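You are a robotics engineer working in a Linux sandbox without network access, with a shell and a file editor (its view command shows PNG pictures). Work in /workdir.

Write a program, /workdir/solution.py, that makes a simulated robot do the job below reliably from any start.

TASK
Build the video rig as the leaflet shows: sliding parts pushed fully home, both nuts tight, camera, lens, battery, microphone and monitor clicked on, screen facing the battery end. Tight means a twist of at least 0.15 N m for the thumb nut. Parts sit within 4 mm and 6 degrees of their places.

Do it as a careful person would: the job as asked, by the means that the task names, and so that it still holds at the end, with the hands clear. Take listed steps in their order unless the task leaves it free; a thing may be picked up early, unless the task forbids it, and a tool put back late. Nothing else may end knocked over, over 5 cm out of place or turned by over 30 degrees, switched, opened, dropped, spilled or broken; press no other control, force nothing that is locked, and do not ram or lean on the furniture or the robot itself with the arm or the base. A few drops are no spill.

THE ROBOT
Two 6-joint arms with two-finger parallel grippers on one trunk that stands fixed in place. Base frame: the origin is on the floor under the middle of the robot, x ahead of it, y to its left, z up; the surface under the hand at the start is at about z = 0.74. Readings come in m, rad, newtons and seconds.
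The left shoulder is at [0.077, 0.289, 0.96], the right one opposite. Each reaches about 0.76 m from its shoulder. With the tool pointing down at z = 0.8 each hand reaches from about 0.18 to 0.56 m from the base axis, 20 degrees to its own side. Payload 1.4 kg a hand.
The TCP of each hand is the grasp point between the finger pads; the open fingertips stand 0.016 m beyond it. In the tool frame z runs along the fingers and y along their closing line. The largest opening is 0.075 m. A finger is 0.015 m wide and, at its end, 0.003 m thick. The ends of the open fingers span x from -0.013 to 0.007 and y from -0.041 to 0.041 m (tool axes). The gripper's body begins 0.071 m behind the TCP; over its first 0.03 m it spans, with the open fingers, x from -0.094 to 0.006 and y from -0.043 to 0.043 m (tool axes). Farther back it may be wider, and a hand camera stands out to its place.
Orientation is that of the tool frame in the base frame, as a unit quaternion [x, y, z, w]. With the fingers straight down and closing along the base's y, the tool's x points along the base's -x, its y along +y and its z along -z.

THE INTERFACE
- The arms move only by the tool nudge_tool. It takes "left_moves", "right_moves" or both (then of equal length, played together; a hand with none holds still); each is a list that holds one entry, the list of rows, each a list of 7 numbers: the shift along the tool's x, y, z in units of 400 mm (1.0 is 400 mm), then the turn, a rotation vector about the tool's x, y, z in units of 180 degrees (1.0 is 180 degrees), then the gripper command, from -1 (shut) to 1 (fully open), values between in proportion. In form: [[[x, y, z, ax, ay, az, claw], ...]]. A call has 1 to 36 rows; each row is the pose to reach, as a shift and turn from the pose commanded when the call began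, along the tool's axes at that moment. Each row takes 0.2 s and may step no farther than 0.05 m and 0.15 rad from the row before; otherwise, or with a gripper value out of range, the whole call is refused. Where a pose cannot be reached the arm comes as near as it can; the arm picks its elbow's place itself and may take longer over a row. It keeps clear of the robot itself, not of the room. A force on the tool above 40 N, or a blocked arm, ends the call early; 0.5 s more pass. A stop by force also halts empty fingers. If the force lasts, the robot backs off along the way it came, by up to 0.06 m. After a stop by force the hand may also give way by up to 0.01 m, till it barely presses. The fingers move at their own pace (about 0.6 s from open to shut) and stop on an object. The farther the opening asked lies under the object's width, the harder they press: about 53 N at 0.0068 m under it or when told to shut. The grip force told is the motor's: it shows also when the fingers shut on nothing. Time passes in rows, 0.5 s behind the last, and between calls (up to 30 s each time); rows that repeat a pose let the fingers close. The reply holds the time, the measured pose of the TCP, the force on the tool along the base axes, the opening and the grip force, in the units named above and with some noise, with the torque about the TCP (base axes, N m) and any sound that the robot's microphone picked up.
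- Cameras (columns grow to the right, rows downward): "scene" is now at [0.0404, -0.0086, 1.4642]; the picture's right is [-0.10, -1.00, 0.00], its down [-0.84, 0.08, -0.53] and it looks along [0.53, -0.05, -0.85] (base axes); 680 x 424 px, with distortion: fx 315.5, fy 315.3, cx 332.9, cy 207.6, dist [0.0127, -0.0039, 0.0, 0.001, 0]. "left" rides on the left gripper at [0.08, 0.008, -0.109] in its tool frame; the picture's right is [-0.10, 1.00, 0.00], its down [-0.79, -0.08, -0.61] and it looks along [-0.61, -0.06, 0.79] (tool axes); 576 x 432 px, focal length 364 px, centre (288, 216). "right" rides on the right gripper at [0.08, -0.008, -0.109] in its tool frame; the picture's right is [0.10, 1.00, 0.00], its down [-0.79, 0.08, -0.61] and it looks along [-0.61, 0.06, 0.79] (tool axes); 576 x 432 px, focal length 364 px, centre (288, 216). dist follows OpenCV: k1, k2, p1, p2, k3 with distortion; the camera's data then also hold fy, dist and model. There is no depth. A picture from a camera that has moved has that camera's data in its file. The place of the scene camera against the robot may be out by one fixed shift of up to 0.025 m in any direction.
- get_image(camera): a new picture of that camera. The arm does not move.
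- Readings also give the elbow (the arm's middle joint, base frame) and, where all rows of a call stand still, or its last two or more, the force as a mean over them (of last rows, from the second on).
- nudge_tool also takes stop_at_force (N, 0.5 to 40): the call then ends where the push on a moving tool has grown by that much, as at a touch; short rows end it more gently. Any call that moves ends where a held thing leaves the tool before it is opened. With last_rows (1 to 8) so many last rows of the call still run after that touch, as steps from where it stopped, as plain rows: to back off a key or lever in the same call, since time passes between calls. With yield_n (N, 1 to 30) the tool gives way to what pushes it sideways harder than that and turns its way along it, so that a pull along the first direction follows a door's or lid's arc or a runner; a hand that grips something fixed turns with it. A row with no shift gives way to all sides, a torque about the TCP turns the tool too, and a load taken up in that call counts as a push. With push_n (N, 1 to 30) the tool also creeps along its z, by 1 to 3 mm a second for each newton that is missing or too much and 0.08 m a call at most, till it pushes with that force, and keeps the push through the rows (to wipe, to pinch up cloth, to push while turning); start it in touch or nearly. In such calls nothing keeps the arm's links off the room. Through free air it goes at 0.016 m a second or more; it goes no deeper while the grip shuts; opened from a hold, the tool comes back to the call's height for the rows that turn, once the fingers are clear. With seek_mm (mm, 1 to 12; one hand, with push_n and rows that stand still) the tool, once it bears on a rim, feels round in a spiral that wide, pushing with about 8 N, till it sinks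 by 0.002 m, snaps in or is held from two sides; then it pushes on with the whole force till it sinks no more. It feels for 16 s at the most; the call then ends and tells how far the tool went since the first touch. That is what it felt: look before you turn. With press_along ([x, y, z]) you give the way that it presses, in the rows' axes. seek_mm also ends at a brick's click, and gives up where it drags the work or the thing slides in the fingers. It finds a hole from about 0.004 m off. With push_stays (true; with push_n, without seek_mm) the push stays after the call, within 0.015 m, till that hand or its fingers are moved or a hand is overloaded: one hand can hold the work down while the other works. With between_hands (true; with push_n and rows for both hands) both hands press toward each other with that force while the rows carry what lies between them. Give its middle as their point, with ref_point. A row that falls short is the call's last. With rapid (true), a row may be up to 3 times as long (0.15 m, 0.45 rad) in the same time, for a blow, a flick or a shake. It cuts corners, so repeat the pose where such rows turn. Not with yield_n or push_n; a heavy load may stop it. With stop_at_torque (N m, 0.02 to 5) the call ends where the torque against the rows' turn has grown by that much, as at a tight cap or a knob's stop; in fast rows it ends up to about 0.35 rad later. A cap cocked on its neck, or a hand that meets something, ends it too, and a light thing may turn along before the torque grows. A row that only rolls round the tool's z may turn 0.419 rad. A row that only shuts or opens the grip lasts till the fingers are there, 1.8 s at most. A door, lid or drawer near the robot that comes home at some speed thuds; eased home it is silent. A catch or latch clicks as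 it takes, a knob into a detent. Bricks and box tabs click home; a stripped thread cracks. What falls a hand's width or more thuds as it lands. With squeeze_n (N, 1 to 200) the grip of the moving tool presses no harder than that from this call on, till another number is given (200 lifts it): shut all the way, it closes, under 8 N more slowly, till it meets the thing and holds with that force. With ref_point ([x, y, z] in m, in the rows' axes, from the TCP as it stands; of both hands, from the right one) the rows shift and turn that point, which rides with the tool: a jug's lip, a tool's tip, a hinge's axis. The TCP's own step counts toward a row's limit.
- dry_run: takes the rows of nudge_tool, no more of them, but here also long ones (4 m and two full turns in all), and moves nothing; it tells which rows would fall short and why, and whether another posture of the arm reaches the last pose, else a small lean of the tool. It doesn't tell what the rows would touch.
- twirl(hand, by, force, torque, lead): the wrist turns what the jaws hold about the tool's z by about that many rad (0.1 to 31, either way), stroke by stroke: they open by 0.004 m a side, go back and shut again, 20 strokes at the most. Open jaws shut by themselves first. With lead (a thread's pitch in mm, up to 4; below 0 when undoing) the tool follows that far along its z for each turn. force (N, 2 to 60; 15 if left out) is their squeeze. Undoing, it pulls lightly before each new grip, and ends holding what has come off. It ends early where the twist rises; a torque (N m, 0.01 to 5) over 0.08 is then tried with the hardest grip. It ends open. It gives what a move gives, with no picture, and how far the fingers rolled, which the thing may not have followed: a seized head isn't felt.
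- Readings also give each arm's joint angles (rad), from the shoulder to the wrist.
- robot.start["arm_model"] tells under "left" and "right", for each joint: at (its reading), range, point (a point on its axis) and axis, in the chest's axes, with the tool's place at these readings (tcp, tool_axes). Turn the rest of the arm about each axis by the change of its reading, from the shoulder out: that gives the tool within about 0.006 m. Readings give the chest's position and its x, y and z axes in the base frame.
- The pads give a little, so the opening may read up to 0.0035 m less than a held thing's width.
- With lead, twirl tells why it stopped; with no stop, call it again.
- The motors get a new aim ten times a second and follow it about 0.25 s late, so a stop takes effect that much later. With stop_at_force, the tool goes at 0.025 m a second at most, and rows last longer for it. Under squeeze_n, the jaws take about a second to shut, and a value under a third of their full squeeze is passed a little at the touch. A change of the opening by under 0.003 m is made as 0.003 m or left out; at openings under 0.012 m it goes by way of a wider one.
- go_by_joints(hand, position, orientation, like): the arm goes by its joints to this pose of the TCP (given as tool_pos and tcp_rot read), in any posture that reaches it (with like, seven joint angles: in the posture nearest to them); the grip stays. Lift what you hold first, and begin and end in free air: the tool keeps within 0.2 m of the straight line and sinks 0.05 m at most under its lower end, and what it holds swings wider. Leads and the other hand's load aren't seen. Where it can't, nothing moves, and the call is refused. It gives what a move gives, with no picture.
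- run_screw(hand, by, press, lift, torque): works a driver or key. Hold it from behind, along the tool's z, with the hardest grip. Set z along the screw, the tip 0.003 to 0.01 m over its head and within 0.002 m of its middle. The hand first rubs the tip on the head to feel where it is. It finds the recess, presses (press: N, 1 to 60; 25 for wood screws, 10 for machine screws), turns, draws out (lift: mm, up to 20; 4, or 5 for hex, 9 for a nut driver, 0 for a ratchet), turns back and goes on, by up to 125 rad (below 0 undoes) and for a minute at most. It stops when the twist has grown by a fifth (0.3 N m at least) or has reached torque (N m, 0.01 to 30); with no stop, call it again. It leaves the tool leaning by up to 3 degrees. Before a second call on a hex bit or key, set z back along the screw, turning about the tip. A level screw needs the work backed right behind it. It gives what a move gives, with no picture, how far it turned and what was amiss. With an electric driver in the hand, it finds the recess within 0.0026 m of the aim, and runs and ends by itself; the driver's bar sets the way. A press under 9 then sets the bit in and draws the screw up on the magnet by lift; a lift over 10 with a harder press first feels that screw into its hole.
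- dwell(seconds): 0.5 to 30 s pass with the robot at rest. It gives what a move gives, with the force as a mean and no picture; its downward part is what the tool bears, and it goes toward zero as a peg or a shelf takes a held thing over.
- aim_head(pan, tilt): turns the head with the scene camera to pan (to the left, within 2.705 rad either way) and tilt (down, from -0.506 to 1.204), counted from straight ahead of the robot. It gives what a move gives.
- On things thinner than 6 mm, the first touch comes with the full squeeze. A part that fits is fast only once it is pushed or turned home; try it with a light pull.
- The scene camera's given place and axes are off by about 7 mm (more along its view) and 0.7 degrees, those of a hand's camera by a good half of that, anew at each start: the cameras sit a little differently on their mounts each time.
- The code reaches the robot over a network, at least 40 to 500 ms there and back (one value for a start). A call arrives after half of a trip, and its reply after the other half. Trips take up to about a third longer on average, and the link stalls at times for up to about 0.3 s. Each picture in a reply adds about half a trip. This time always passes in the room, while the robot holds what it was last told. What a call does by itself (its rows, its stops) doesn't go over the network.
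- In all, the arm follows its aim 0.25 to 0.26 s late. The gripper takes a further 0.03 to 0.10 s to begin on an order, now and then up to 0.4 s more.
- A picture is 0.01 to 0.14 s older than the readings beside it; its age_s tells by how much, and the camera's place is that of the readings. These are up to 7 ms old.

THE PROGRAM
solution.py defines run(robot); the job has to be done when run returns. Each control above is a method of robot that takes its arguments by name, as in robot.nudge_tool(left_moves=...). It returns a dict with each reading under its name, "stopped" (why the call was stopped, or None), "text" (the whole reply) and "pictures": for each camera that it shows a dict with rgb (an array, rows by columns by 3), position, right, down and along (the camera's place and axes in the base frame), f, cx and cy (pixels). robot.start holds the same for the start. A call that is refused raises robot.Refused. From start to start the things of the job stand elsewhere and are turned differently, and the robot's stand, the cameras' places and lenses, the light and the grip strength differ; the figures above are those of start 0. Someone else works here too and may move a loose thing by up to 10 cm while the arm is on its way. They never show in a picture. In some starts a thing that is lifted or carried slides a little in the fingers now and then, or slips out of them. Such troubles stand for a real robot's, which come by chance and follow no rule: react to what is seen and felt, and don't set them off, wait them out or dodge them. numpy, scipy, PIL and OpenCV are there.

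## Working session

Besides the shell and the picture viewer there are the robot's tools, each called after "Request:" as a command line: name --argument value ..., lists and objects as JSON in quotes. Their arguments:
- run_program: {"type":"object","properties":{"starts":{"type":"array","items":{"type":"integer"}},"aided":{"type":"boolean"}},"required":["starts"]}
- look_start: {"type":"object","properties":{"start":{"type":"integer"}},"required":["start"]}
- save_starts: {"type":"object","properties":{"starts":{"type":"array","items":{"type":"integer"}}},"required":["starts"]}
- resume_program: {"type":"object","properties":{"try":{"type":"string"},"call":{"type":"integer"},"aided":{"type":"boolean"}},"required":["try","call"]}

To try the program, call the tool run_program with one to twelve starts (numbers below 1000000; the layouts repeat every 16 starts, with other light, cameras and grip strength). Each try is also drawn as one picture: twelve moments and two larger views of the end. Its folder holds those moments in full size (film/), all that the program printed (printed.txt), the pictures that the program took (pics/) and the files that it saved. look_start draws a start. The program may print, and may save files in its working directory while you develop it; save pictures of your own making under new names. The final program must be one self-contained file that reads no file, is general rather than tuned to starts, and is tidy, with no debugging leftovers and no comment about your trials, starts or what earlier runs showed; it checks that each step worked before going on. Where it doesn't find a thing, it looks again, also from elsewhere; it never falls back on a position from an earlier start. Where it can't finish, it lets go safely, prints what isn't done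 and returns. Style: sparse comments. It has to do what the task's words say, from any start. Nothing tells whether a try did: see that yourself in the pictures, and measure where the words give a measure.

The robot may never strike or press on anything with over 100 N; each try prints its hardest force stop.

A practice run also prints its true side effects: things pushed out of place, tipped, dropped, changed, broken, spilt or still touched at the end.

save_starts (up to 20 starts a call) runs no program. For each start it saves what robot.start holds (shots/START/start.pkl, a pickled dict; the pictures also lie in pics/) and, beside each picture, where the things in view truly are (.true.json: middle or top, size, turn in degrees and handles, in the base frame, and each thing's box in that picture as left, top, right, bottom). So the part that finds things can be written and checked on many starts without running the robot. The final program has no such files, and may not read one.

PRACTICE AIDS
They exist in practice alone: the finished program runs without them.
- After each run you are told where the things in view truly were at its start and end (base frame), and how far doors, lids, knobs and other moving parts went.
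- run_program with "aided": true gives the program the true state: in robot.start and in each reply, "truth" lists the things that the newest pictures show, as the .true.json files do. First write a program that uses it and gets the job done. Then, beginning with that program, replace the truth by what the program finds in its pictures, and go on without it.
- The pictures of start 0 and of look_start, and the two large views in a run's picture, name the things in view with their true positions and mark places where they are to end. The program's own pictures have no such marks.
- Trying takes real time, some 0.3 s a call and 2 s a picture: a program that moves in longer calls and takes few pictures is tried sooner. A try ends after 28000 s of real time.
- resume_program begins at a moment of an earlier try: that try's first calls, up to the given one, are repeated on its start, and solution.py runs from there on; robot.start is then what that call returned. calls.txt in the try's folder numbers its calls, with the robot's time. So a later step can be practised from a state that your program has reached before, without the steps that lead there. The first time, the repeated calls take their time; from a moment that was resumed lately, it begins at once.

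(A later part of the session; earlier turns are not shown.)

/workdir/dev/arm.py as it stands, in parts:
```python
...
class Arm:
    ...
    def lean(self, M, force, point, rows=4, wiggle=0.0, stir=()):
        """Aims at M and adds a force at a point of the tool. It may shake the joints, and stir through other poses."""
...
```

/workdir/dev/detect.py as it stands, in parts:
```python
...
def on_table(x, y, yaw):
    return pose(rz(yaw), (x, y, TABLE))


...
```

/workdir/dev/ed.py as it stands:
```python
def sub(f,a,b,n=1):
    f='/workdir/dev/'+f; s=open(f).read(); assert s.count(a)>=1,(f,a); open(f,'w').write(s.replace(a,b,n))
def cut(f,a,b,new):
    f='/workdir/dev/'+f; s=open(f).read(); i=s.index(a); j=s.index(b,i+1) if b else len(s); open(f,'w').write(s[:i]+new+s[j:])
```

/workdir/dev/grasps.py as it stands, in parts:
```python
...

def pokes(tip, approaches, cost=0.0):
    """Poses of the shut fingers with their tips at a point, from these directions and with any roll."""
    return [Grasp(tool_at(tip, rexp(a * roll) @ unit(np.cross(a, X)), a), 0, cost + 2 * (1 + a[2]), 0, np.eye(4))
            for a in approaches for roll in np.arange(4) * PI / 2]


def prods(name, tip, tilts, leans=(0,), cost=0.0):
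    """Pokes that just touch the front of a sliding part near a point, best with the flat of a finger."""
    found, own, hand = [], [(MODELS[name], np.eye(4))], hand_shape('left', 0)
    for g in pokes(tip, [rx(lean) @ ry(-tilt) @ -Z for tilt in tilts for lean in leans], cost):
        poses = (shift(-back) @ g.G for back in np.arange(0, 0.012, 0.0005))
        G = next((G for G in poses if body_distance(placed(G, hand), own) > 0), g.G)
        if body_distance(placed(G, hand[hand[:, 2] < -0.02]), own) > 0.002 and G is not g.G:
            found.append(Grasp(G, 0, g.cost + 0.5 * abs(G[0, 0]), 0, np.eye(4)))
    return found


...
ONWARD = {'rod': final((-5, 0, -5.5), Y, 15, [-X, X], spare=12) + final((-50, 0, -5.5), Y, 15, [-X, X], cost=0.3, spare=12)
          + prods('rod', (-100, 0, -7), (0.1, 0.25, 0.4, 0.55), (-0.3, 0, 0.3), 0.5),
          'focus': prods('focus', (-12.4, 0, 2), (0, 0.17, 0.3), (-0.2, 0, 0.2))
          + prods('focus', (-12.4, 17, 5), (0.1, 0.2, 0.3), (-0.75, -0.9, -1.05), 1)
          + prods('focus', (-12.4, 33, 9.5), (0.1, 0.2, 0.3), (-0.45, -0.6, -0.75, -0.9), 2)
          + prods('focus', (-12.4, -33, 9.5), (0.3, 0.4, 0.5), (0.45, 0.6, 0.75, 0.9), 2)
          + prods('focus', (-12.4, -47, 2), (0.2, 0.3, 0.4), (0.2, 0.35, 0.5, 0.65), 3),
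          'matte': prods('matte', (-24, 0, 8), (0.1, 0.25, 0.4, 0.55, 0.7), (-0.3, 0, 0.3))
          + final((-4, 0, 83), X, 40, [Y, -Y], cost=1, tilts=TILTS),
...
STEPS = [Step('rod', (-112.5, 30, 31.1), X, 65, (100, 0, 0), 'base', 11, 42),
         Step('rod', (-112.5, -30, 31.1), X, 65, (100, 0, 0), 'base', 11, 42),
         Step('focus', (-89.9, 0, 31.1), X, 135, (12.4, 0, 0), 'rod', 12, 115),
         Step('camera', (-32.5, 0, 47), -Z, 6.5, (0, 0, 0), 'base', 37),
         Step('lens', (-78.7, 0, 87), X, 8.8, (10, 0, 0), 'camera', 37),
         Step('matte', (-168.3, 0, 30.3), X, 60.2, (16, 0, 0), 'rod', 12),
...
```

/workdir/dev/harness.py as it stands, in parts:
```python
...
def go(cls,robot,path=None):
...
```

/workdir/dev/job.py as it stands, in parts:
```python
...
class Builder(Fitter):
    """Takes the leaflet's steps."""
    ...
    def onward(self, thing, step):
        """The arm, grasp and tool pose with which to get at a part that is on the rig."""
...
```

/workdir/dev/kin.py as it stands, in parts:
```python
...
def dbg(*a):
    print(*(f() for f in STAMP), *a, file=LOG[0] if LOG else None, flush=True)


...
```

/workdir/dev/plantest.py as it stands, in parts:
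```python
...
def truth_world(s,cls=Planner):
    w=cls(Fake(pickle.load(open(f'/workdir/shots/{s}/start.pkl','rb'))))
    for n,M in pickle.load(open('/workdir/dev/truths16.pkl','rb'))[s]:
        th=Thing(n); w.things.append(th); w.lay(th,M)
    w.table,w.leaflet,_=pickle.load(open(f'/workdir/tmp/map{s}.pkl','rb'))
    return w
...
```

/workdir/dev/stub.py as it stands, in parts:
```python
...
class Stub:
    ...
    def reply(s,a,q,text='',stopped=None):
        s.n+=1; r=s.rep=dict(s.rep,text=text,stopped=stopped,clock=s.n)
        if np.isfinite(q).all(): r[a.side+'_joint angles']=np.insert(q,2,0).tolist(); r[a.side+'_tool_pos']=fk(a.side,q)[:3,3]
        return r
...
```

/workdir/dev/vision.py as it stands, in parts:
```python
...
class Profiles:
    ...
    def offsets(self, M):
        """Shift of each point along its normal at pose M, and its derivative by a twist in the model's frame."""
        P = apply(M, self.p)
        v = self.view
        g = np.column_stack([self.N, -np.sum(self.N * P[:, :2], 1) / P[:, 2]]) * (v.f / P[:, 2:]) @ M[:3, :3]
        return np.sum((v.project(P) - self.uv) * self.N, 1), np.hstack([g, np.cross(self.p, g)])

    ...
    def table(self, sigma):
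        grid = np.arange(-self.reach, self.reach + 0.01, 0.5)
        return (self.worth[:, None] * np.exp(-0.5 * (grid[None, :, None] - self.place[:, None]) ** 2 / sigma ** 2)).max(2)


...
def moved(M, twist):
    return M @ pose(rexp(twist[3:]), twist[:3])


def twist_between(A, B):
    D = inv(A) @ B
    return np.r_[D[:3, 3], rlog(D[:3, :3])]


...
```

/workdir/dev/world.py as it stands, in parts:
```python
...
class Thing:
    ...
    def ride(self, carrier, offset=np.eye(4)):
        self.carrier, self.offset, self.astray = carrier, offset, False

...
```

```bash
cd /workdir/dev; export OMP_NUM_THREADS=1 OPENBLAS_NUM_THREADS=1; grep -h "site\|found base" ../tmp/stub8.txt | cut -c1-140; for s in 2 7 3; do grep -v "push \|stroke\|hold\|host" ../tmp/stub$s.txt | tail -22 | head -13| cut -c1-110; echo; done
```

```text
2 site 8.7 inf [452.  90.   0.] [440. 100.  30.] ['lens']
22 site 7.5 inf [452.  90.   0.] [440. 100.  30.] []
38 site 8.7 inf [447.  93.  13.] [440. 100.  30.] []
52 site 7.4 7.4 [442.  97.  26.] [442.  97.  26.] []
796   fitted nut 0.81 0.89 1.00 depth 3.0 of 8.8 [-0.1 -0.1  0.3 -1.9  0.6  0. ]
854 TROUBLE the left arm was stopped
859   rig 0.63 0.96 570 [-0.1 -0.2 -0.1 -2.   0.9  0. ] 1
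859   fitted nut 0.81 0.90 1.00 depth 4.8 of 8.8 [ 0.   0.1 -0.2 -0.2  0.8  0. ]
937 TROUBLE the right arm was stopped
943   rig 0.70 0.96 515 [ 0.2  0.   0.4 -0.2 -2.2  0.2] 1
943   fitted nut 0.82 0.89 1.00 depth 8.0 of 8.8 [-0.1 -0.1  0.2 -1.5  1.4 -0. ]
964   tighten 0.25 0.25 [-0.  0. -0. -0. -0.  0.] [0.0, 0.01, -0.01] 22.0
965   tighten 0.7 0.7 [-0.  0. -0. -0. -0.  0.] [0.0, 0.01, -0.01] 22.0
966   tighten 0.7 0.7 [-0.  0. -0. -0. -0.  0.] [0.0, 0.01, -0.01] 22.0
970   tighten 0.25 0.25 [-0.  0. -0. -0. -0.  0.] [0.0, 0.01, -0.01] 22.0
971   tighten 0.7 0.7 [-0.  0. -0. -0. -0.  0.] [0.0, 0.01, -0.01] 22.0
972   tighten 0.7 0.7 [-0.  0. -0. -0. -0.  0.] [0.0, 0.01, -0.01] 22.0

713 TROUBLE the left arm was stopped
714 TROUBLE there is no way to take the plate
723   not found plate [368.7   0.5 748.8] was [368.7   0.5 748.8] [0. 0. 1.]
759   not found plate [368.7   0.5 748.8] was [368.7   0.5 748.8] [0. 0. 1.]
766   not found plate [368.7   0.5 748.8] was [368.7   0.5 748.8] [0. 0. 1.]
778 TROUBLE the left arm was stopped
779 TROUBLE there is no way to take the plate
787   not found plate [368.7   0.5 748.8] was [368.7   0.5 748.8] [0. 0. 1.]
822   not found plate [368.7   0.5 748.8] was [368.7   0.5 748.8] [0. 0. 1.]
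829   not found plate [368.7   0.5 748.8] was [368.7   0.5 748.8] [0. 0. 1.]
857 TROUBLE the right arm was stopped
858 TROUBLE there is no way to take the plate
867   not found plate [368.7   0.5 748.8] was [368.7   0.5 748.8] [0. 0. 1.]

759   down [ 0. -0.  0. -0. -0.  0.]
763   see nut 0.76 1.00 [ 0.2 -0.2 -1.2  2.5  0.7 -0.1] []
763 nut left 0.0 False 0
766   see nut 0.76 1.00 [-0.1 -0.1 -0.3 -0.3 -2.5 -0. ] []
769   grip nut 22.0 22.0 [ 0.  0. -0.]
770   weight 0.3
773   rig 0.66 0.95 500 [-0.2  0.1 -0.2  0.3  1.2 -0.1] 1
780 TROUBLE the left arm was stopped
781   LOST nut [347.3  20.6 894.1] 0
791   not found nut [347.3  20.6 748. ] was [347.3  20.6 748. ] [0. 0. 1.]
827   not found nut [347.3  20.6 748. ] was [347.3  20.6 748. ] [0. 0. 1.]
834   not found nut [347.3  20.6 748. ] was [347.3  20.6 748. ] [0. 0. 1.]
870   not found nut [347.3  20.6 748. ] was [347.3  20.6 748. ] [0. 0. 1.]
```

```bash
cd /workdir/dev; export OMP_NUM_THREADS=1 OPENBLAS_NUM_THREADS=1; python - <<'EOF'
import sys; sys.path.insert(0,'/workdir/dev')
from ed import *
sub('grasps.py',"def pokes(tip, approaches, cost=0.0):","def pokes(tip, approaches, cost=0.0, rolls=4):")
sub('grasps.py',"for roll in np.arange(4) * PI / 2]","for roll in np.arange(rolls) * 2 * PI / rolls]")
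sub('grasps.py',"for lean in leans], cost):","for lean in leans], cost, 12):")
sub('grasps.py',"(0.1, 0.25, 0.4, 0.55), (-0.3, 0, 0.3), 0.5)","(0, 0.12, 0.25, 0.4, 0.55), (-0.5, -0.25, 0, 0.25, 0.5), 0.5)")
sub('grasps.py',"(0.1, 0.25, 0.4, 0.55, 0.7), (-0.3, 0, 0.3))","(0.12, 0.25, 0.4, 0.55), (-0.5, -0.25, 0, 0.25, 0.5))")
EOF
cat > /tmp/t.py <<'EOF'
import sys,time; sys.path.insert(0,'/workdir/dev')
t0=time.time()
from job import *
print(time.time()-t0,{k:len(v) for k,v in ONWARD.items()})
import plantest
w=plantest.truth_world(8,Builder)
for st in STEPS:
    t=[t for t in w.all(st.name) if t.lying][0]; t.ride(w.base,st.place); w.done[st]=t
rests=[t for t in w.things if 'rest' in t.name]
for i,site in enumerate([(442,97,26),(430,97,26),(420,100,30),(400,80,45),(385,60,50),(340,-80,-120),(420,-80,-90),(360,0,-120),(440,-100,-35),(400,-120,-40)]):
    if i==3: w.things=[t for t in w.things if t not in rests]
    w.lay(w.base,on_table(site[0]/1e3,site[1]/1e3,np.radians(site[2]))); out=[]; t0=time.time()
    for k in (0,1,2,5):
        st=STEPS[k]
        try: a,g,G=w.onward(w.done[st],st); out.append(a.side[0]+f'{g.cost:.1f}'+str(G[:3,2].round(1)))
        except Trouble: out.append('NO'+st.name)
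    print(site,out,round(time.time()-t0,1))
EOF
python /tmp/t.py; grep -h -B4 "LOST" ../runs/03[6-9]*/log.txt | cut -c1-90 | grep -v "see\|ov" | head -40
```

```text
3.454932451248169 {'rod': 293, 'focus': 492, 'matte': 92, 'nut': 1}
(442, 97, 26) ['l0.6[ 0.2  0.2 -0.9]', 'l0.6[ 0.2  0.2 -0.9]', 'r2.2[ 0.2 -0.4 -0.9]', 'l0.2[ 0.4  0.  -0.9]'] 5.1
(430, 97, 26) ['l0.8[ 0.2  0.5 -0.9]', 'l0.6[ 0.2  0.2 -0.9]', 'r2.2[ 0.2 -0.4 -0.9]', 'l0.6[ 0.4  0.4 -0.8]'] 5.2
(420, 100, 30) ['l0.8[ 0.2  0.5 -0.9]', 'l0.6[ 0.2  0.2 -0.9]', 'r2.2[ 0.1 -0.4 -0.9]', 'r0.2[ 0.4  0.  -0.9]'] 5.1
(400, 80, 45) ['l0.6[ 0.2  0.  -1. ]', 'r0.6[ 0.2  0.2 -0.9]', 'r2.6[ 0.1 -0.4 -0.9]', 'l0.2[ 0.4  0.  -0.9]'] 4.6
(385, 60, 50) ['l0.6[ 0.2  0.  -1. ]', 'r0.6[ 0.2  0.2 -0.9]', 'r2.7[ 0.1 -0.4 -0.9]', 'r0.2[ 0.4  0.  -0.9]'] 4.5
(340, -80, -120) ['l0.7[ 0.4  0.2 -0.9]', 'l0.7[ 0.4  0.  -0.9]', 'l2.8[ 0.3  0.7 -0.7]', 'l0.2[ 0.4  0.  -0.9]'] 2.5
(420, -80, -90) ['l0.7[ 0.4  0.  -0.9]', 'l0.7[ 0.4  0.  -0.9]', 'r2.7[ 0.3  0.5 -0.8]', 'l0.2[ 0.4  0.  -0.9]'] 3.1
(360, 0, -120) ['l0.7[ 0.4  0.2 -0.9]', 'l0.7[ 0.4  0.  -0.9]', 'l2.8[ 0.3  0.7 -0.7]', 'l0.2[ 0.4  0.  -0.9]'] 2.4
(440, -100, -35) ['r0.7[ 0.4  0.  -0.9]', 'r0.6[ 0.2  0.  -1. ]', 'l2.2[ 0.1 -0.4 -0.9]', 'r0.2[ 0.4  0.  -0.9]'] 4.6
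(400, -120, -40) ['r0.6[ 0.2  0.  -1. ]', 'r0.6[ 0.2 -0.2 -0.9]', 'l2.2[ 0.1 -0.4 -0.9]', 'l0.2[ 0.4  0.  -0.9]'] 4.7
360 camera left 0.0 False 0
366   grip camera 57.8 58.0 [-0.1 -0.2  0.2]
367 TROUBLE the left arm stopped in row 5 (left hand): the held thing left the tool; the c
368   LOST camera [372.6 496.5 827.8] 0.0
--
496 matte left 0.0 False 0
504   grip matte 39.5 40.0 [0.1 0.4 1. ]
505 TROUBLE the left arm stopped in row 5 (left hand): the held thing left the tool; the c
506   LOST matte [296.4 489.9 832.2] 0.0
--
551   grip battery 55.7 56.0 [ 0.5  0.6 -1. ]
552   weight 3.7
553   hold battery 0.65/0.79 0.65/0.79 0.65/0.79 151 [ 0.  -0.2  0.3  0.1 -5.3 -0.8]
554 TROUBLE the right arm stopped in row 6 (right hand): the held thing left the tool; the
555   LOST battery [ 426.6 -420.5  790.4] 0.0
--
600   grip plate 43.4 44.0 [-0.6 -0.2  0.9]
601   weight 1.0
602   hold plate 0.76/0.67 0.76/0.67 0.76/0.67 306 [-0.  -0.1 -0.2  0.5  0.2 -0.9]
603 TROUBLE the right arm stopped in row 6 (right hand): the held thing left the tool; the
604   LOST plate [ 322.8 -274.2  808.2] 0.0
--
612 plate right 0.0 False 0
619   grip plate 43.4 44.0 [-0.1  0.6  0.7]
620 TROUBLE the right arm stopped in row 5 (right hand): the held thing left the tool; the
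621   LOST plate [ 314.9 -275.   788.3] 0.0
--
835 battery right 2.5 [ 346.2 -266.2  756. ] 0
841   grip battery 55.7 56.0 [ 0.8 -1.   0.8]
842 TROUBLE the right arm stopped in row 6 (right hand): the held thing left the tool; the
843   LOST battery [ 325.7 -246.3  790.8] 0.0
```

```bash
cd /workdir/dev; sed -n 21,79p hand.py
```

```text
def hand_blocks(side, width):
    """Convex pieces of the hand that its own camera sees, in the tool frame."""
    half = width * 500
    pieces = [(np.array(p) + (0, half, 0)) * (1, s, 1) for p in (FINGER_TIP, FINGER_ROOT) for s in (1, -1)]
    pieces += [corners((-20, 8.5), (half - 35, half + 24), (-80, -65.5)), corners((-90, 0), pm(48), (-100, -76))]
    return [np.array(p) * (1, SIDE[side], 1) / 1000 for p in pieces]


def hand_depth(picture, side, width, mount):
    """Depth of the hand's own parts at each pixel."""
    h, w = picture['rgb'].shape[:2]
    f, c = picture['f'], np.array([picture['cx'] - 0.5, picture['cy'] - 0.5])
    depth = np.full((h, w), np.inf, np.float32)
    for piece in hand_blocks(side, width):
        P = apply(inv(mount), piece)
        mask = np.zeros((h, w), np.uint8)
        cv2.fillConvexPoly(mask, cv2.convexHull(np.rint(P[:, :2] / P[:, 2:] * f + c).astype(np.int32)), 1)
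        v, u = np.nonzero(mask)
        planes = np.unique(ConvexHull(P).equations.round(7), axis=0)
        planes = planes[planes[:, 3] > 0]
        slope = np.column_stack([(u - c[0]) / f, (v - c[1]) / f, np.ones(len(u))]) @ planes[:, :3].T
        t = np.minimum((planes[:, 3] / np.maximum(-slope, 1e-3)).max(1), P[:, 2].max())
        depth[v, u] = np.minimum(depth[v, u], t)
    return cv2.erode(np.minimum(depth, 9), np.ones((7, 7), np.uint8))


def finger_edges(view, side, width, M, reach):
    Q = (CORNERS[:, :3] / 1000 + np.outer(CORNERS[:, 3] * width / 2, Y)) * (1, SIDE[side], 1)
    group = np.repeat(np.arange(10 if width > 0.03 else 5), 22)
    a, b = Q[LINES[group, 0]], Q[LINES[group, 1]]
    p = a + (b - a) * np.resize(np.linspace(0.08, 0.92, 22), len(group))[:, None]
    t = (b - a) / np.linalg.norm(b - a, axis=1, keepdims=True) * SIDE[side]
    colour = np.array([np.tile(c, (len(p), 1)) for c in (RGB[0] * view.gain, (60., 60, 60))])
    e = Profiles()
    e.measure(view, M, p, t, group, reach, colour, group % 5 == 4, np.zeros(len(p)))
    return e


def find_mount(side, shots, nominal):
    """The camera's true pose in the tool frame, from pictures of the fingers at known openings."""
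    M = guess = inv(nominal)
    for step in (0.0007, 0.00025):
        grid = np.stack(np.meshgrid(*[np.arange(-20, 21) * step] * 3), -1).reshape(-1, 3).astype(np.float32)
        score = 0
        for view, width in shots:
            e = finger_edges(view, side, width, M, 44)
            idx = np.clip((grid @ e.offsets(M)[1][:, :3].T.astype(np.float32) * 2 + 88.5).astype(np.int16), 0, 176)
            score = score + e.table(2.5)[np.arange(e.n), idx].sum(1)
        M = moved(M, np.r_[grid[score.argmax()], 0, 0, 0])
    prior = adjoint(M).T @ np.linalg.inv(spread(0.005, 0.003)) @ adjoint(M)
    for sigma in (3, 2, 1.5, 1, 1, 1):
        H, b = prior.copy(), -prior @ twist_between(guess, M)
        for view, width in shots:
            r, w, J, _ = finger_edges(view, side, width, M, 8).match(M, sigma)
            H, b = H + J.T @ (w[:, None] * J), b + J.T @ (w * r)
        M = moved(M, np.linalg.solve(H, b))
    return inv(M)
```

```bash
cd /workdir/dev; export OMP_NUM_THREADS=1 OPENBLAS_NUM_THREADS=1; python - <<'EOF'
import sys; sys.path.insert(0,'/workdir/dev')
from ed import *
cut('hand.py',"            idx = np.clip((grid @","        M = moved(M, np.r_[grid","""            J, table = e.offsets(M)[1][:, :3].astype(np.float32), e.table(2.5)
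            columns = (np.clip((part @ J.T * 2 + 88.5).astype(np.int16), 0, 176) for part in np.split(grid, 41))
            score = score + np.concatenate([table[np.arange(e.n), c].sum(1) for c in columns])
""")
EOF
python /tmp/t.py; cat > ../solution.py <<'EOF'
import sys,os; sys.path.insert(0,'/workdir/dev')
from harness import *
import harness; harness.CAP=9000
from job import *
S=int(os.getcwd().split('start')[-1])
old=Builder.tighten
def tighten(self,arm):
    ok=old(self,arm)
    self.count=getattr(self,'count',0)+1 if ok and getattr(self,'cs',None) is self.step else int(ok); self.cs=self.step
    if self.count==2 and self.step is STEPS[10] and S in (68,69,70,76):
        for t in (0.9,1.1,1.3,1.6,2.0,2.5,3.0):
            arm.lean(arm.tool,np.r_[0,0,0,-t*Z],0*Z,3)
            dbg('  STRIP',t,round(arm.twist,2),twist_between(arm.goal,arm.tool)*1000,arm.reply[arm.side+'_moment'],round(arm.width*1000,1))
    return ok
Builder.tighten=tighten
def run(robot): go(Builder,robot)
EOF
timeout 300 python stub.py 9 0 0.0 2>&1 | tail -5; rm -f ../runs/03[6-9]*/ov*.jpg
```

```text
a ['93596', '48424', '45172']
survey ['214848', '162652', '52196']
sites ['323648', '151412', '52196']
plan ['323648', '197256', '52324']
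9 calls 952 done 13 unsure [] 67
```

Request:
run_program --starts '[64,67,68,69,70,71,72,73,75,76,77,78]' --aided true

```text
start 64: the program ran to its end; ended at 3670 s after 1686 calls; force stops 0; side effects: none; picture: runs/040_start64/film.png
truly, at the start (base frame, m): rig base middle [0.541, 0.092, 0.769], turned -150.0 degrees; support rod middle [0.411, 0.327, 0.759], turned 162.0 degrees; support rod middle [0.459, 0.312, 0.759], turned 162.0 degrees; focus unit middle [0.622, 0.274, 0.774], turned -104.0 degrees; matte box middle [0.588, 0.398, 0.794], turned -81.0 degrees; top plate middle [0.655, -0.251, 0.749], turned 36.0 degrees; box camera middle [0.356, -0.018, 0.769], turned 102.0 degrees; camera lens middle [0.366, 0.14, 0.77], turned -179.0 degrees; rig battery middle [0.457, -0.438, 0.756], turned 93.0 degrees; thumb nut middle [0.365, -0.353, 0.748], turned -66.0 degrees; thumb nut middle [0.66, -0.045, 0.748], turned -89.0 degrees; camera microphone middle [0.463, -0.151, 0.755], turned -177.0 degrees; camera monitor middle [0.626, -0.456, 0.752], turned 35.0 degrees; lens rest middle [0.367, 0.144, 0.746], turned -88.0 degrees; rod rest middle [0.435, 0.319, 0.749], turned -108.0 degrees
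truly, at the end (base frame, m): rig base middle [0.438, -0.086, 0.769], turned -60.0 degrees; support rod middle [0.408, 0.026, 0.771], turned -70.0 degrees; support rod middle [0.356, -0.003, 0.771], turned -67.0 degrees; focus unit middle [0.38, -0.015, 0.792], turned -60.0 degrees; matte box middle [0.352, 0.064, 0.811], turned -61.0 degrees; filter frame middle [0.358, 0.052, 0.837], turned -61.0 degrees; top plate middle [0.422, -0.058, 0.866], turned -61.0 degrees; box camera middle [0.422, -0.058, 0.831], turned -61.0 degrees; camera lens middle [0.383, 0.01, 0.827], turned -151.0 degrees; rig battery middle [0.459, -0.123, 0.817], turned 120.0 degrees; thumb nut middle [0.409, -0.036, 0.874], turned -18.0 degrees; thumb nut middle [0.434, -0.08, 0.874], turned 158.0 degrees; camera microphone middle [0.385, 0.009, 0.891], turned -60.0 degrees; camera monitor middle [0.455, -0.118, 0.9], turned -61.0 degrees; rod rest middle [0.435, 0.319, 0.749], turned -108.0 degrees

start 67: the program ran to its end; ended at 2943 s after 1351 calls; force stops 0; side effects: none; picture: runs/040_start67/film.png
truly, at the start (base frame, m): rig base middle [0.435, 0.081, 0.769], turned 74.0 degrees; support rod middle [0.335, 0.45, 0.759], turned 150.0 degrees; support rod middle [0.378, 0.426, 0.759], turned 150.0 degrees; focus unit middle [0.583, 0.056, 0.774], turned 172.0 degrees; matte box middle [0.569, 0.339, 0.794], turned -78.0 degrees; filter frame middle [0.505, 0.494, 0.795], turned -60.0 degrees; top plate middle [0.4, -0.187, 0.749], turned -93.0 degrees; box camera middle [0.283, -0.02, 0.769], turned 174.0 degrees; camera lens middle [0.267, 0.161, 0.77], turned -168.0 degrees; rig battery middle [0.272, -0.252, 0.756], turned -134.0 degrees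; thumb nut middle [0.607, 0.229, 0.748], turned 142.0 degrees; thumb nut middle [0.458, 0.254, 0.748], turned 97.0 degrees; camera microphone middle [0.658, -0.128, 0.755], turned -3.0 degrees; camera monitor middle [0.521, -0.258, 0.752], turned 139.0 degrees; rod rest middle [0.356, 0.438, 0.749], turned -120.0 degrees; filter rest middle [0.505, 0.494, 0.755], turned -60.0 degrees
truly, at the end (base frame, m): rig base middle [0.404, 0.079, 0.769], turned 51.0 degrees; support rod middle [0.356, -0.027, 0.771], turned 43.0 degrees; support rod middle [0.31, 0.011, 0.771], turned 44.0 degrees; focus unit middle [0.358, -0.001, 0.792], turned 51.0 degrees; matte box middle [0.295, -0.055, 0.811], turned 51.0 degrees; filter frame middle [0.303, -0.046, 0.837], turned -129.0 degrees; top plate middle [0.384, 0.053, 0.866], turned 51.0 degrees; box camera middle [0.384, 0.054, 0.831], turned 51.0 degrees; camera lens middle [0.335, -0.007, 0.827], turned -39.0 degrees; rig battery middle [0.431, 0.112, 0.817], turned -129.0 degrees; camera microphone middle [0.335, -0.007, 0.891], turned 51.0 degrees; camera monitor middle [0.427, 0.106, 0.9], turned 51.0 degrees; rod rest middle [0.356, 0.438, 0.749], turned -120.0 degrees; filter rest middle [0.505, 0.494, 0.755], turned -60.0 degrees; lens rest middle [0.266, 0.165, 0.746], turned -78.0 degrees

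start 68: the program ran to its end; ended at 3093 s after 1289 calls; force stops 0; side effects: none; picture: runs/040_start68/film.png
truly, at the start (base frame, m): rig base middle [0.379, 0.08, 0.769], turned -85.0 degrees; support rod middle [0.238, 0.434, 0.759], turned 155.0 degrees; support rod middle [0.284, 0.413, 0.759], turned 155.0 degrees; focus unit middle [0.463, 0.334, 0.774], turned 43.0 degrees; matte box middle [0.241, 0.656, 0.794], turned -69.0 degrees; filter frame middle [0.507, 0.586, 0.795], turned -81.0 degrees; top plate middle [0.557, -0.323, 0.749], turned 98.0 degrees; box camera middle [0.292, -0.359, 0.769], turned -19.0 degrees; camera lens middle [0.236, 0.152, 0.77], turned 151.0 degrees; rig battery middle [0.409, -0.087, 0.756], turned 19.0 degrees; thumb nut middle [0.271, -0.077, 0.748], turned 29.0 degrees; camera microphone middle [0.284, -0.245, 0.755], turned 0.0 degrees; camera monitor middle [0.644, -0.128, 0.752], turned -172.0 degrees; rod rest middle [0.261, 0.424, 0.749], turned -115.0 degrees; filter rest middle [0.507, 0.586, 0.755], turned -81.0 degrees; lens rest middle [0.24, 0.155, 0.746], turned -119.0 degrees
truly, at the end (base frame, m): rig base middle [0.383, -0.001, 0.769], turned -89.0 degrees; support rod middle [0.411, 0.113, 0.771], turned -92.0 degrees; support rod middle [0.351, 0.112, 0.771], turned -92.0 degrees; focus unit middle [0.367, 0.09, 0.792], turned -89.0 degrees; matte box middle [0.38, 0.172, 0.811], turned -89.0 degrees; filter frame middle [0.381, 0.161, 0.837], turned -89.0 degrees; top plate middle [0.382, 0.031, 0.866], turned -89.0 degrees; box camera middle [0.382, 0.032, 0.831], turned -89.0 degrees; camera lens middle [0.381, 0.11, 0.827], turned -179.0 degrees; rig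 battery middle [0.384, -0.043, 0.817], turned 91.0 degrees; camera microphone middle [0.381, 0.109, 0.891], turned -89.0 degrees; camera monitor middle [0.383, -0.037, 0.9], turned -89.0 degrees; rod rest middle [0.261, 0.424, 0.749], turned -115.0 degrees; filter rest middle [0.507, 0.585, 0.755], turned -81.0 degrees; lens rest middle [0.239, 0.155, 0.746], turned -118.0 degrees; face plate middle [0.415, -0.758, 0.756], turned -90.0 degrees

start 69: the program ran to its end; ended at 2505 s after 1149 calls; force stops 0; side effects: none; picture: runs/040_start69/film.png
truly, at the start (base frame, m): rig base middle [0.452, -0.047, 0.769], turned -98.0 degrees; support rod middle [0.33, 0.286, 0.759], turned -175.0 degrees; support rod middle [0.38, 0.29, 0.759], turned -175.0 degrees; focus unit middle [0.614, -0.04, 0.774], turned -49.0 degrees; matte box middle [0.516, 0.169, 0.794], turned 141.0 degrees; filter frame middle [0.427, 0.459, 0.795], turned -101.0 degrees; top plate middle [0.478, -0.314, 0.749], turned 59.0 degrees; box camera middle [0.332, -0.302, 0.769], turned 97.0 degrees; camera lens middle [0.354, 0.11, 0.77], turned 175.0 degrees; rig battery middle [0.399, -0.456, 0.756], turned 158.0 degrees; thumb nut middle [0.608, 0.059, 0.748], turned 12.0 degrees; thumb nut middle [0.321, -0.442, 0.748], turned 114.0 degrees; camera microphone middle [0.638, -0.281, 0.755], turned -120.0 degrees; camera monitor middle [0.553, -0.49, 0.752], turned 40.0 degrees; rod rest middle [0.355, 0.288, 0.749], turned -85.0 degrees; filter rest middle [0.427, 0.459, 0.755], turned -101.0 degrees
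truly, at the end (base frame, m): rig base middle [0.404, -0.14, 0.769], turned -52.0 degrees; support rod middle [0.359, -0.032, 0.771], turned -54.0 degrees; support rod middle [0.311, -0.069, 0.771], turned -53.0 degrees; focus unit middle [0.337, -0.077, 0.792], turned -52.0 degrees; matte box middle [0.298, -0.003, 0.811], turned -53.0 degrees; filter frame middle [0.306, -0.013, 0.837], turned -53.0 degrees; top plate middle [0.384, -0.114, 0.866], turned -55.0 degrees; box camera middle [0.384, -0.114, 0.831], turned -52.0 degrees; camera lens middle [0.336, -0.052, 0.827], turned -142.0 degrees; rig battery middle [0.43, -0.173, 0.817], turned 128.0 degrees; thumb nut middle [0.399, -0.134, 0.875], turned -39.0 degrees; thumb nut middle [0.369, -0.094, 0.875], turned 113.0 degrees; camera microphone middle [0.339, -0.051, 0.891], turned -56.0 degrees; camera monitor middle [0.424, -0.169, 0.9], turned -53.0 degrees; filter rest middle [0.427, 0.458, 0.755], turned -101.0 degrees; rod rest middle [0.354, 0.288, 0.749], turned -84.0 degrees

start 70: the program ran to its end; ended at 3565 s after 1434 calls; force stops 0; side effects: none; picture: runs/040_start70/film.png
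truly, at the start (base frame, m): rig base middle [0.377, 0.14, 0.769], turned 98.0 degrees; support rod middle [0.223, 0.465, 0.759], turned 160.0 degrees; support rod middle [0.27, 0.448, 0.759], turned 160.0 degrees; focus unit middle [0.523, 0.233, 0.774], turned 2.0 degrees; matte box middle [0.475, 0.621, 0.794], turned 55.0 degrees; filter frame middle [0.41, 0.38, 0.795], turned -115.0 degrees; top plate middle [0.339, -0.379, 0.749], turned 67.0 degrees; box camera middle [0.404, -0.166, 0.769], turned 154.0 degrees; camera lens middle [0.219, 0.195, 0.77], turned 160.0 degrees; rig battery middle [0.422, -0.024, 0.756], turned -48.0 degrees; thumb nut middle [0.255, -0.031, 0.748], turned 100.0 degrees; camera microphone middle [0.534, -0.282, 0.755], turned 99.0 degrees; camera monitor middle [0.233, -0.281, 0.752], turned 25.0 degrees; rod rest middle [0.247, 0.457, 0.749], turned -110.0 degrees; filter rest middle [0.41, 0.38, 0.755], turned -115.0 degrees; lens rest middle [0.222, 0.199, 0.746], turned -109.0 degrees
truly, at the end (base frame, m): rig base middle [0.326, 0.017, 0.769], turned -113.0 degrees; support rod middle [0.343, 0.132, 0.771], turned -25.0 degrees; support rod middle [0.398, 0.108, 0.771], turned -114.0 degrees; focus unit middle [0.349, 0.106, 0.792], turned -113.0 degrees; matte box middle [0.395, 0.176, 0.811], turned -113.0 degrees; filter frame middle [0.389, 0.165, 0.837], turned -113.0 degrees; top plate middle [0.339, 0.046, 0.866], turned -113.0 degrees; box camera middle [0.339, 0.046, 0.831], turned -113.0 degrees; camera lens middle [0.37, 0.118, 0.827], turned 157.0 degrees; rig battery middle [0.31, -0.022, 0.817], turned 67.0 degrees; camera microphone middle [0.369, 0.117, 0.891], turned -113.0 degrees; camera monitor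 middle [0.312, -0.017, 0.9], turned -113.0 degrees

start 71: the program ran to its end; ended at 1798 s after 833 calls; force stops 1, the hardest at 116 N; side effects: wj filter rest tipped; picture: runs/040_start71/film.png
truly, at the start (base frame, m): rig base middle [0.388, -0.017, 0.769], turned 18.0 degrees; support rod middle [0.328, 0.334, 0.759], turned -172.0 degrees; support rod middle [0.377, 0.341, 0.759], turned -172.0 degrees; focus unit middle [0.662, 0.322, 0.774], turned -146.0 degrees; matte box middle [0.526, 0.291, 0.794], turned -15.0 degrees; filter frame middle [0.516, 0.465, 0.795], turned -60.0 degrees; top plate middle [0.545, -0.201, 0.749], turned -19.0 degrees; box camera middle [0.38, -0.215, 0.769], turned 171.0 degrees; camera lens middle [0.409, 0.153, 0.77], turned -160.0 degrees; rig battery middle [0.438, -0.337, 0.756], turned -171.0 degrees; thumb nut middle [0.611, -0.091, 0.748], turned 102.0 degrees; thumb nut middle [0.527, 0.147, 0.748], turned -92.0 degrees; camera microphone middle [0.623, 0.027, 0.755], turned 108.0 degrees; camera monitor middle [0.541, -0.417, 0.752], turned -116.0 degrees; rod rest middle [0.353, 0.338, 0.749], turned -82.0 degrees; filter rest middle [0.516, 0.465, 0.755], turned -60.0 degrees
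truly, at the end (base frame, m): rig base middle [0.414, -0.039, 0.769], turned -44.0 degrees; support rod middle [0.311, 0.018, 0.771], turned -39.0 degrees; support rod middle [0.353, 0.061, 0.771], turned -39.0 degrees; focus unit middle [0.338, 0.014, 0.792], turned -44.0 degrees; matte box middle [0.289, 0.081, 0.811], turned -44.0 degrees; filter frame middle [0.559, 0.468, 0.753], turned 108.0 degrees; top plate middle [0.545, -0.201, 0.749], turned -19.0 degrees; box camera middle [0.39, -0.016, 0.831], turned -44.0 degrees; camera lens middle [0.334, 0.038, 0.827], turned -134.0 degrees; rig battery middle [0.445, -0.068, 0.817], turned -43.0 degrees; thumb nut middle [0.611, -0.091, 0.748], turned 102.0 degrees; thumb nut middle [0.527, 0.147, 0.748], turned -92.0 degrees; camera microphone middle [0.623, 0.027, 0.755], turned 108.0 degrees; camera monitor middle [0.541, -0.417, 0.752], turned -116.0 degrees; rod rest middle [0.352, 0.338, 0.749], turned -82.0 degrees; filter rest middle [0.541, 0.507, 0.761], turned 108.0 degrees
Stopped the filter is nowhere to be seen

start 72: the program ran to its end; ended at 2772 s after 1177 calls; force stops 0; side effects: none; picture: runs/040_start72/film.png
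truly, at the start (base frame, m): rig base middle [0.452, 0.09, 0.769], turned 0.0 degrees; support rod middle [0.252, 0.33, 0.759], turned -173.0 degrees; support rod middle [0.302, 0.336, 0.759], turned -173.0 degrees; focus unit middle [0.421, -0.07, 0.774], turned 110.0 degrees; matte box middle [0.384, 0.302, 0.794], turned -156.0 degrees; filter frame middle [0.52, 0.449, 0.795], turned -88.0 degrees; top plate middle [0.413, -0.281, 0.749], turned -108.0 degrees; box camera middle [0.567, -0.247, 0.769], turned 165.0 degrees; camera lens middle [0.316, 0.04, 0.77], turned -167.0 degrees; rig battery middle [0.299, -0.186, 0.756], turned -150.0 degrees; thumb nut middle [0.338, 0.169, 0.748], turned 118.0 degrees; thumb nut middle [0.257, 0.155, 0.748], turned 108.0 degrees; camera microphone middle [0.557, -0.093, 0.755], turned -68.0 degrees; camera monitor middle [0.349, -0.489, 0.752], turned -109.0 degrees; lens rest middle [0.317, 0.044, 0.746], turned -76.0 degrees; rod rest middle [0.277, 0.333, 0.749], turned -83.0 degrees
truly, at the end (base frame, m): rig base middle [0.458, 0.101, 0.769], turned 29.0 degrees; support rod middle [0.345, 0.073, 0.771], turned 25.0 degrees; support rod middle [0.374, 0.02, 0.771], turned 25.0 degrees; focus unit middle [0.386, 0.044, 0.792], turned 29.0 degrees; matte box middle [0.307, 0.018, 0.811], turned 29.0 degrees; filter frame middle [0.318, 0.024, 0.837], turned -151.0 degrees; top plate middle [0.429, 0.085, 0.866], turned 30.0 degrees; box camera middle [0.43, 0.085, 0.831], turned 29.0 degrees; camera lens middle [0.362, 0.047, 0.827], turned -61.0 degrees; rig battery middle [0.496, 0.121, 0.817], turned 29.0 degrees; thumb nut middle [0.452, 0.097, 0.875], turned 0.0 degrees; camera microphone middle [0.362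, 0.046, 0.891], turned 31.0 degrees; camera monitor middle [0.488, 0.119, 0.9], turned 30.0 degrees; rod rest middle [0.277, 0.333, 0.749], turned -83.0 degrees; filter rest middle [0.52, 0.449, 0.755], turned -88.0 degrees

start 73: the program ran to its end; ended at 2743 s after 1247 calls; force stops 0; side effects: none; picture: runs/040_start73/film.png
truly, at the start (base frame, m): rig base middle [0.409, -0.037, 0.769], turned -111.0 degrees; support rod middle [0.309, 0.387, 0.759], turned -160.0 degrees; support rod middle [0.356, 0.404, 0.759], turned -160.0 degrees; focus unit middle [0.492, 0.134, 0.774], turned 129.0 degrees; matte box middle [0.699, 0.367, 0.794], turned -152.0 degrees; filter frame middle [0.453, 0.334, 0.795], turned -80.0 degrees; top plate middle [0.501, -0.251, 0.749], turned 178.0 degrees; box camera middle [0.274, -0.262, 0.769], turned 60.0 degrees; camera lens middle [0.365, 0.131, 0.77], turned 173.0 degrees; rig battery middle [0.516, -0.419, 0.756], turned -120.0 degrees; thumb nut middle [0.358, 0.239, 0.748], turned 160.0 degrees; thumb nut middle [0.586, -0.191, 0.748], turned 83.0 degrees; camera microphone middle [0.578, -0.041, 0.755], turned -100.0 degrees; camera monitor middle [0.408, -0.374, 0.752], turned 21.0 degrees; rod rest middle [0.332, 0.395, 0.749], turned -70.0 degrees; filter rest middle [0.453, 0.334, 0.755], turned -80.0 degrees
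truly, at the end (base frame, m): rig base middle [0.38, -0.091, 0.769], turned -78.0 degrees; support rod middle [0.385, 0.025, 0.771], turned -85.0 degrees; support rod middle [0.327, 0.012, 0.771], turned -86.0 degrees; focus unit middle [0.343, 0.011, 0.792], turned -77.0 degrees; matte box middle [0.343, 0.077, 0.811], turned -78.0 degrees; filter frame middle [0.346, 0.066, 0.837], turned -78.0 degrees; top plate middle [0.373, -0.06, 0.866], turned -78.0 degrees; box camera middle [0.373, -0.06, 0.831], turned -78.0 degrees; camera lens middle [0.357, 0.017, 0.827], turned -168.0 degrees; rig battery middle [0.39, -0.133, 0.817], turned 103.0 degrees; thumb nut middle [0.368, -0.035, 0.874], turned -147.0 degrees; thumb nut middle [0.379, -0.084, 0.874], turned 18.0 degrees; camera microphone middle [0.357, 0.015, 0.891], turned -79.0 degrees; camera monitor middle [0.387, -0.127, 0.9], turned -78.0 degrees; rod rest middle [0.332, 0.395, 0.749], turned -70.0 degrees; filter rest middle [0.453, 0.334, 0.755], turned -80.0 degrees

start 75: the program ran to its end; ended at 2388 s after 1089 calls; force stops 0; side effects: wj rig nut1 on the floor; picture: runs/040_start75/film.png
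truly, at the start (base frame, m): rig base middle [0.3, -0.111, 0.769], turned 76.0 degrees; support rod middle [0.221, 0.311, 0.759], turned 169.0 degrees; support rod middle [0.27, 0.302, 0.759], turned 169.0 degrees; focus unit middle [0.481, 0.134, 0.774], turned 103.0 degrees; matte box middle [0.645, 0.269, 0.794], turned 164.0 degrees; filter frame middle [0.506, 0.434, 0.795], turned -58.0 degrees; top plate middle [0.449, -0.464, 0.749], turned 157.0 degrees; box camera middle [0.25, -0.27, 0.784], turned -90.0 degrees; camera lens middle [0.252, 0.109, 0.77], turned 142.0 degrees; rig battery middle [0.452, -0.313, 0.756], turned 66.0 degrees; thumb nut middle [0.388, 0.024, 0.748], turned -110.0 degrees; camera microphone middle [0.49, -0.115, 0.755], turned 94.0 degrees; camera monitor middle [0.255, -0.397, 0.752], turned 34.0 degrees; rod rest middle [0.245, 0.306, 0.749], turned -101.0 degrees; filter rest middle [0.506, 0.434, 0.755], turned -58.0 degrees; leaflet middle [0.688, -0.08, 0.873], turned -87.0 degrees
truly, at the end (base frame, m): rig base middle [0.347, -0.086, 0.769], turned -121.0 degrees; support rod middle [0.38, 0.026, 0.771], turned -124.0 degrees; support rod middle [0.431, -0.006, 0.771], turned -117.0 degrees; focus unit middle [0.382, -0.001, 0.792], turned -121.0 degrees; matte box middle [0.437, 0.061, 0.811], turned -121.0 degrees; filter frame middle [0.431, 0.051, 0.837], turned -121.0 degrees; top plate middle [0.363, -0.059, 0.866], turned -122.0 degrees; box camera middle [0.364, -0.059, 0.831], turned -122.0 degrees; camera lens middle [0.405, 0.008, 0.827], turned 148.0 degrees; rig battery middle [0.325, -0.123, 0.817], turned -121.0 degrees; camera monitor middle [0.402, -0.464, 0.782], turned 157.0 degrees; rod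 rest middle [0.245, 0.307, 0.749], turned -101.0 degrees; filter rest middle [0.506, 0.434, 0.755], turned -58.0 degrees
Stopped the nut is nowhere to be seen

start 76: the program ran to its end; ended at 2939 s after 1180 calls; force stops 0; side effects: none; picture: runs/040_start76/film.png
truly, at the start (base frame, m): rig base middle [0.492, -0.105, 0.769], turned -45.0 degrees; support rod middle [0.25, 0.216, 0.759], turned -174.0 degrees; support rod middle [0.3, 0.221, 0.759], turned -174.0 degrees; focus unit middle [0.435, 0.245, 0.774], turned -144.0 degrees; matte box middle [0.418, 0.092, 0.794], turned 165.0 degrees; filter frame middle [0.47, 0.384, 0.795], turned -66.0 degrees; top plate middle [0.519, -0.282, 0.749], turned 8.0 degrees; box camera middle [0.357, -0.334, 0.769], turned 99.0 degrees; camera lens middle [0.291, -0.031, 0.77], turned 154.0 degrees; rig battery middle [0.323, -0.477, 0.756], turned 174.0 degrees; thumb nut middle [0.25, -0.173, 0.748], turned -13.0 degrees; thumb nut middle [0.41, -0.449, 0.748], turned -156.0 degrees; camera microphone middle [0.538, -0.534, 0.755], turned 44.0 degrees; camera monitor middle [0.49, -0.385, 0.752], turned -111.0 degrees; lens rest middle [0.294, -0.028, 0.746], turned -115.0 degrees; rod rest middle [0.275, 0.218, 0.749], turned -84.0 degrees
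truly, at the end (base frame, m): rig base middle [0.402, -0.088, 0.769], turned -102.0 degrees; support rod middle [0.396, 0.028, 0.771], turned -99.0 degrees; support rod middle [0.454, 0.016, 0.771], turned -99.0 degrees; focus unit middle [0.406, 0.004, 0.792], turned -102.0 degrees; matte box middle [0.437, 0.081, 0.811], turned -102.0 degrees; filter frame middle [0.435, 0.069, 0.837], turned -102.0 degrees; top plate middle [0.408, -0.057, 0.866], turned -103.0 degrees; box camera middle [0.408, -0.056, 0.831], turned -102.0 degrees; camera lens middle [0.425, 0.02, 0.827], turned 168.0 degrees; rig battery middle [0.393, -0.13, 0.817], turned 78.0 degrees; thumb nut middle [0.414, -0.032, 0.874], turned -9.0 degrees; thumb nut middle [0.403, -0.081, 0.874], turned 158.0 degrees; camera microphone middle [0.425, 0.019, 0.891], turned -103.0 degrees; camera monitor middle [0.393, -0.123, 0.9], turned -103.0 degrees; rod rest middle [0.275, 0.218, 0.749], turned -84.0 degrees; filter rest middle [0.47, 0.384, 0.755], turned -66.0 degrees

start 77: the program ran to its end; ended at 3376 s after 1322 calls; force stops 0; side effects: none; picture: runs/040_start77/film.png
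truly, at the start (base frame, m): rig base middle [0.43, 0.081, 0.769], turned 23.0 degrees; support rod middle [0.296, 0.298, 0.759], turned -178.0 degrees; support rod middle [0.346, 0.3, 0.759], turned -178.0 degrees; focus unit middle [0.473, 0.343, 0.774], turned -115.0 degrees; matte box middle [0.599, 0.439, 0.794], turned -32.0 degrees; filter frame middle [0.429, 0.461, 0.795], turned -95.0 degrees; top plate middle [0.52, -0.275, 0.749], turned -1.0 degrees; box camera middle [0.273, -0.41, 0.769], turned 175.0 degrees; camera lens middle [0.273, 0.137, 0.77], turned 171.0 degrees; rig battery middle [0.382, -0.366, 0.756], turned 173.0 degrees; thumb nut middle [0.561, 0.044, 0.748], turned -102.0 degrees; camera microphone middle [0.584, -0.085, 0.755], turned 117.0 degrees; camera monitor middle [0.624, -0.416, 0.752], turned -173.0 degrees; filter rest middle [0.429, 0.461, 0.755], turned -95.0 degrees; rod rest middle [0.321, 0.299, 0.749], turned -88.0 degrees; lens rest middle [0.275, 0.14, 0.746], turned -99.0 degrees
truly, at the end (base frame, m): rig base middle [0.4, 0.047, 0.769], turned 51.0 degrees; support rod middle [0.306, -0.021, 0.771], turned 48.0 degrees; support rod middle [0.352, -0.059, 0.771], turned 48.0 degrees; focus unit middle [0.354, -0.033, 0.792], turned 51.0 degrees; matte box middle [0.291, -0.087, 0.811], turned 51.0 degrees; filter frame middle [0.299, -0.078, 0.837], turned -129.0 degrees; top plate middle [0.38, 0.022, 0.866], turned 50.0 degrees; box camera middle [0.38, 0.021, 0.831], turned 51.0 degrees; camera lens middle [0.33, -0.039, 0.827], turned -40.0 degrees; rig battery middle [0.427, 0.079, 0.818], turned -129.0 degrees; thumb nut middle [0.396, 0.041, 0.874], turned 28.0 degrees; thumb nut middle [0.364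, 0.002, 0.874], turned -99.0 degrees; camera microphone middle [0.33, -0.038, 0.892], turned 50.0 degrees; camera monitor middle [0.423, 0.074, 0.9], turned 50.0 degrees; rod rest middle [0.322, 0.299, 0.749], turned -88.0 degrees; filter rest middle [0.429, 0.461, 0.755], turned -95.0 degrees

start 78: the program ran to its end; ended at 2703 s after 1137 calls; force stops 0; side effects: none; picture: runs/040_start78/film.png
truly, at the start (base frame, m): rig base middle [0.387, 0.085, 0.769], turned -89.0 degrees; support rod middle [0.213, 0.307, 0.759], turned 173.0 degrees; support rod middle [0.263, 0.301, 0.759], turned 173.0 degrees; focus unit middle [0.464, 0.247, 0.774], turned 106.0 degrees; matte box middle [0.533, 0.127, 0.794], turned -159.0 degrees; filter frame middle [0.418, 0.384, 0.795], turned -77.0 degrees; top plate middle [0.536, -0.036, 0.749], turned -82.0 degrees; box camera middle [0.308, -0.418, 0.769], turned 48.0 degrees; camera lens middle [0.194, 0.047, 0.77], turned -179.0 degrees; rig battery middle [0.285, -0.065, 0.756], turned -161.0 degrees; thumb nut middle [0.203, -0.278, 0.748], turned -25.0 degrees; thumb nut middle [0.245, -0.186, 0.748], turned -15.0 degrees; camera microphone middle [0.416, -0.194, 0.755], turned 39.0 degrees; camera monitor middle [0.283, -0.265, 0.752], turned 2.0 degrees; lens rest middle [0.196, 0.051, 0.746], turned -89.0 degrees; rod rest middle [0.238, 0.304, 0.749], turned -97.0 degrees
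truly, at the end (base frame, m): rig base middle [0.342, 0.005, 0.769], turned -110.0 degrees; support rod middle [0.351, 0.121, 0.771], turned -109.0 degrees; support rod middle [0.408, 0.101, 0.771], turned -103.0 degrees; focus unit middle [0.359, 0.095, 0.792], turned -110.0 degrees; matte box middle [0.4, 0.167, 0.811], turned -110.0 degrees; filter frame middle [0.395, 0.156, 0.837], turned -110.0 degrees; top plate middle [0.353, 0.035, 0.866], turned -112.0 degrees; box camera middle [0.353, 0.035, 0.831], turned -110.0 degrees; camera lens middle [0.38, 0.109, 0.827], turned 160.0 degrees; rig battery middle [0.328, -0.035, 0.817], turned -110.0 degrees; thumb nut middle [0.344, 0.012, 0.875], turned 32.0 degrees; thumb nut middle [0.361, 0.059, 0.876], turned -153.0 degrees; camera microphone middle [0.382, 0.107, 0.891], turned -113.0 degrees; camera monitor middle [0.328, -0.028, 0.9], turned -112.0 degrees; rod rest middle [0.238, 0.304, 0.749], turned -97.0 degrees; filter rest middle [0.418, 0.384, 0.755], turned -77.0 degrees
```

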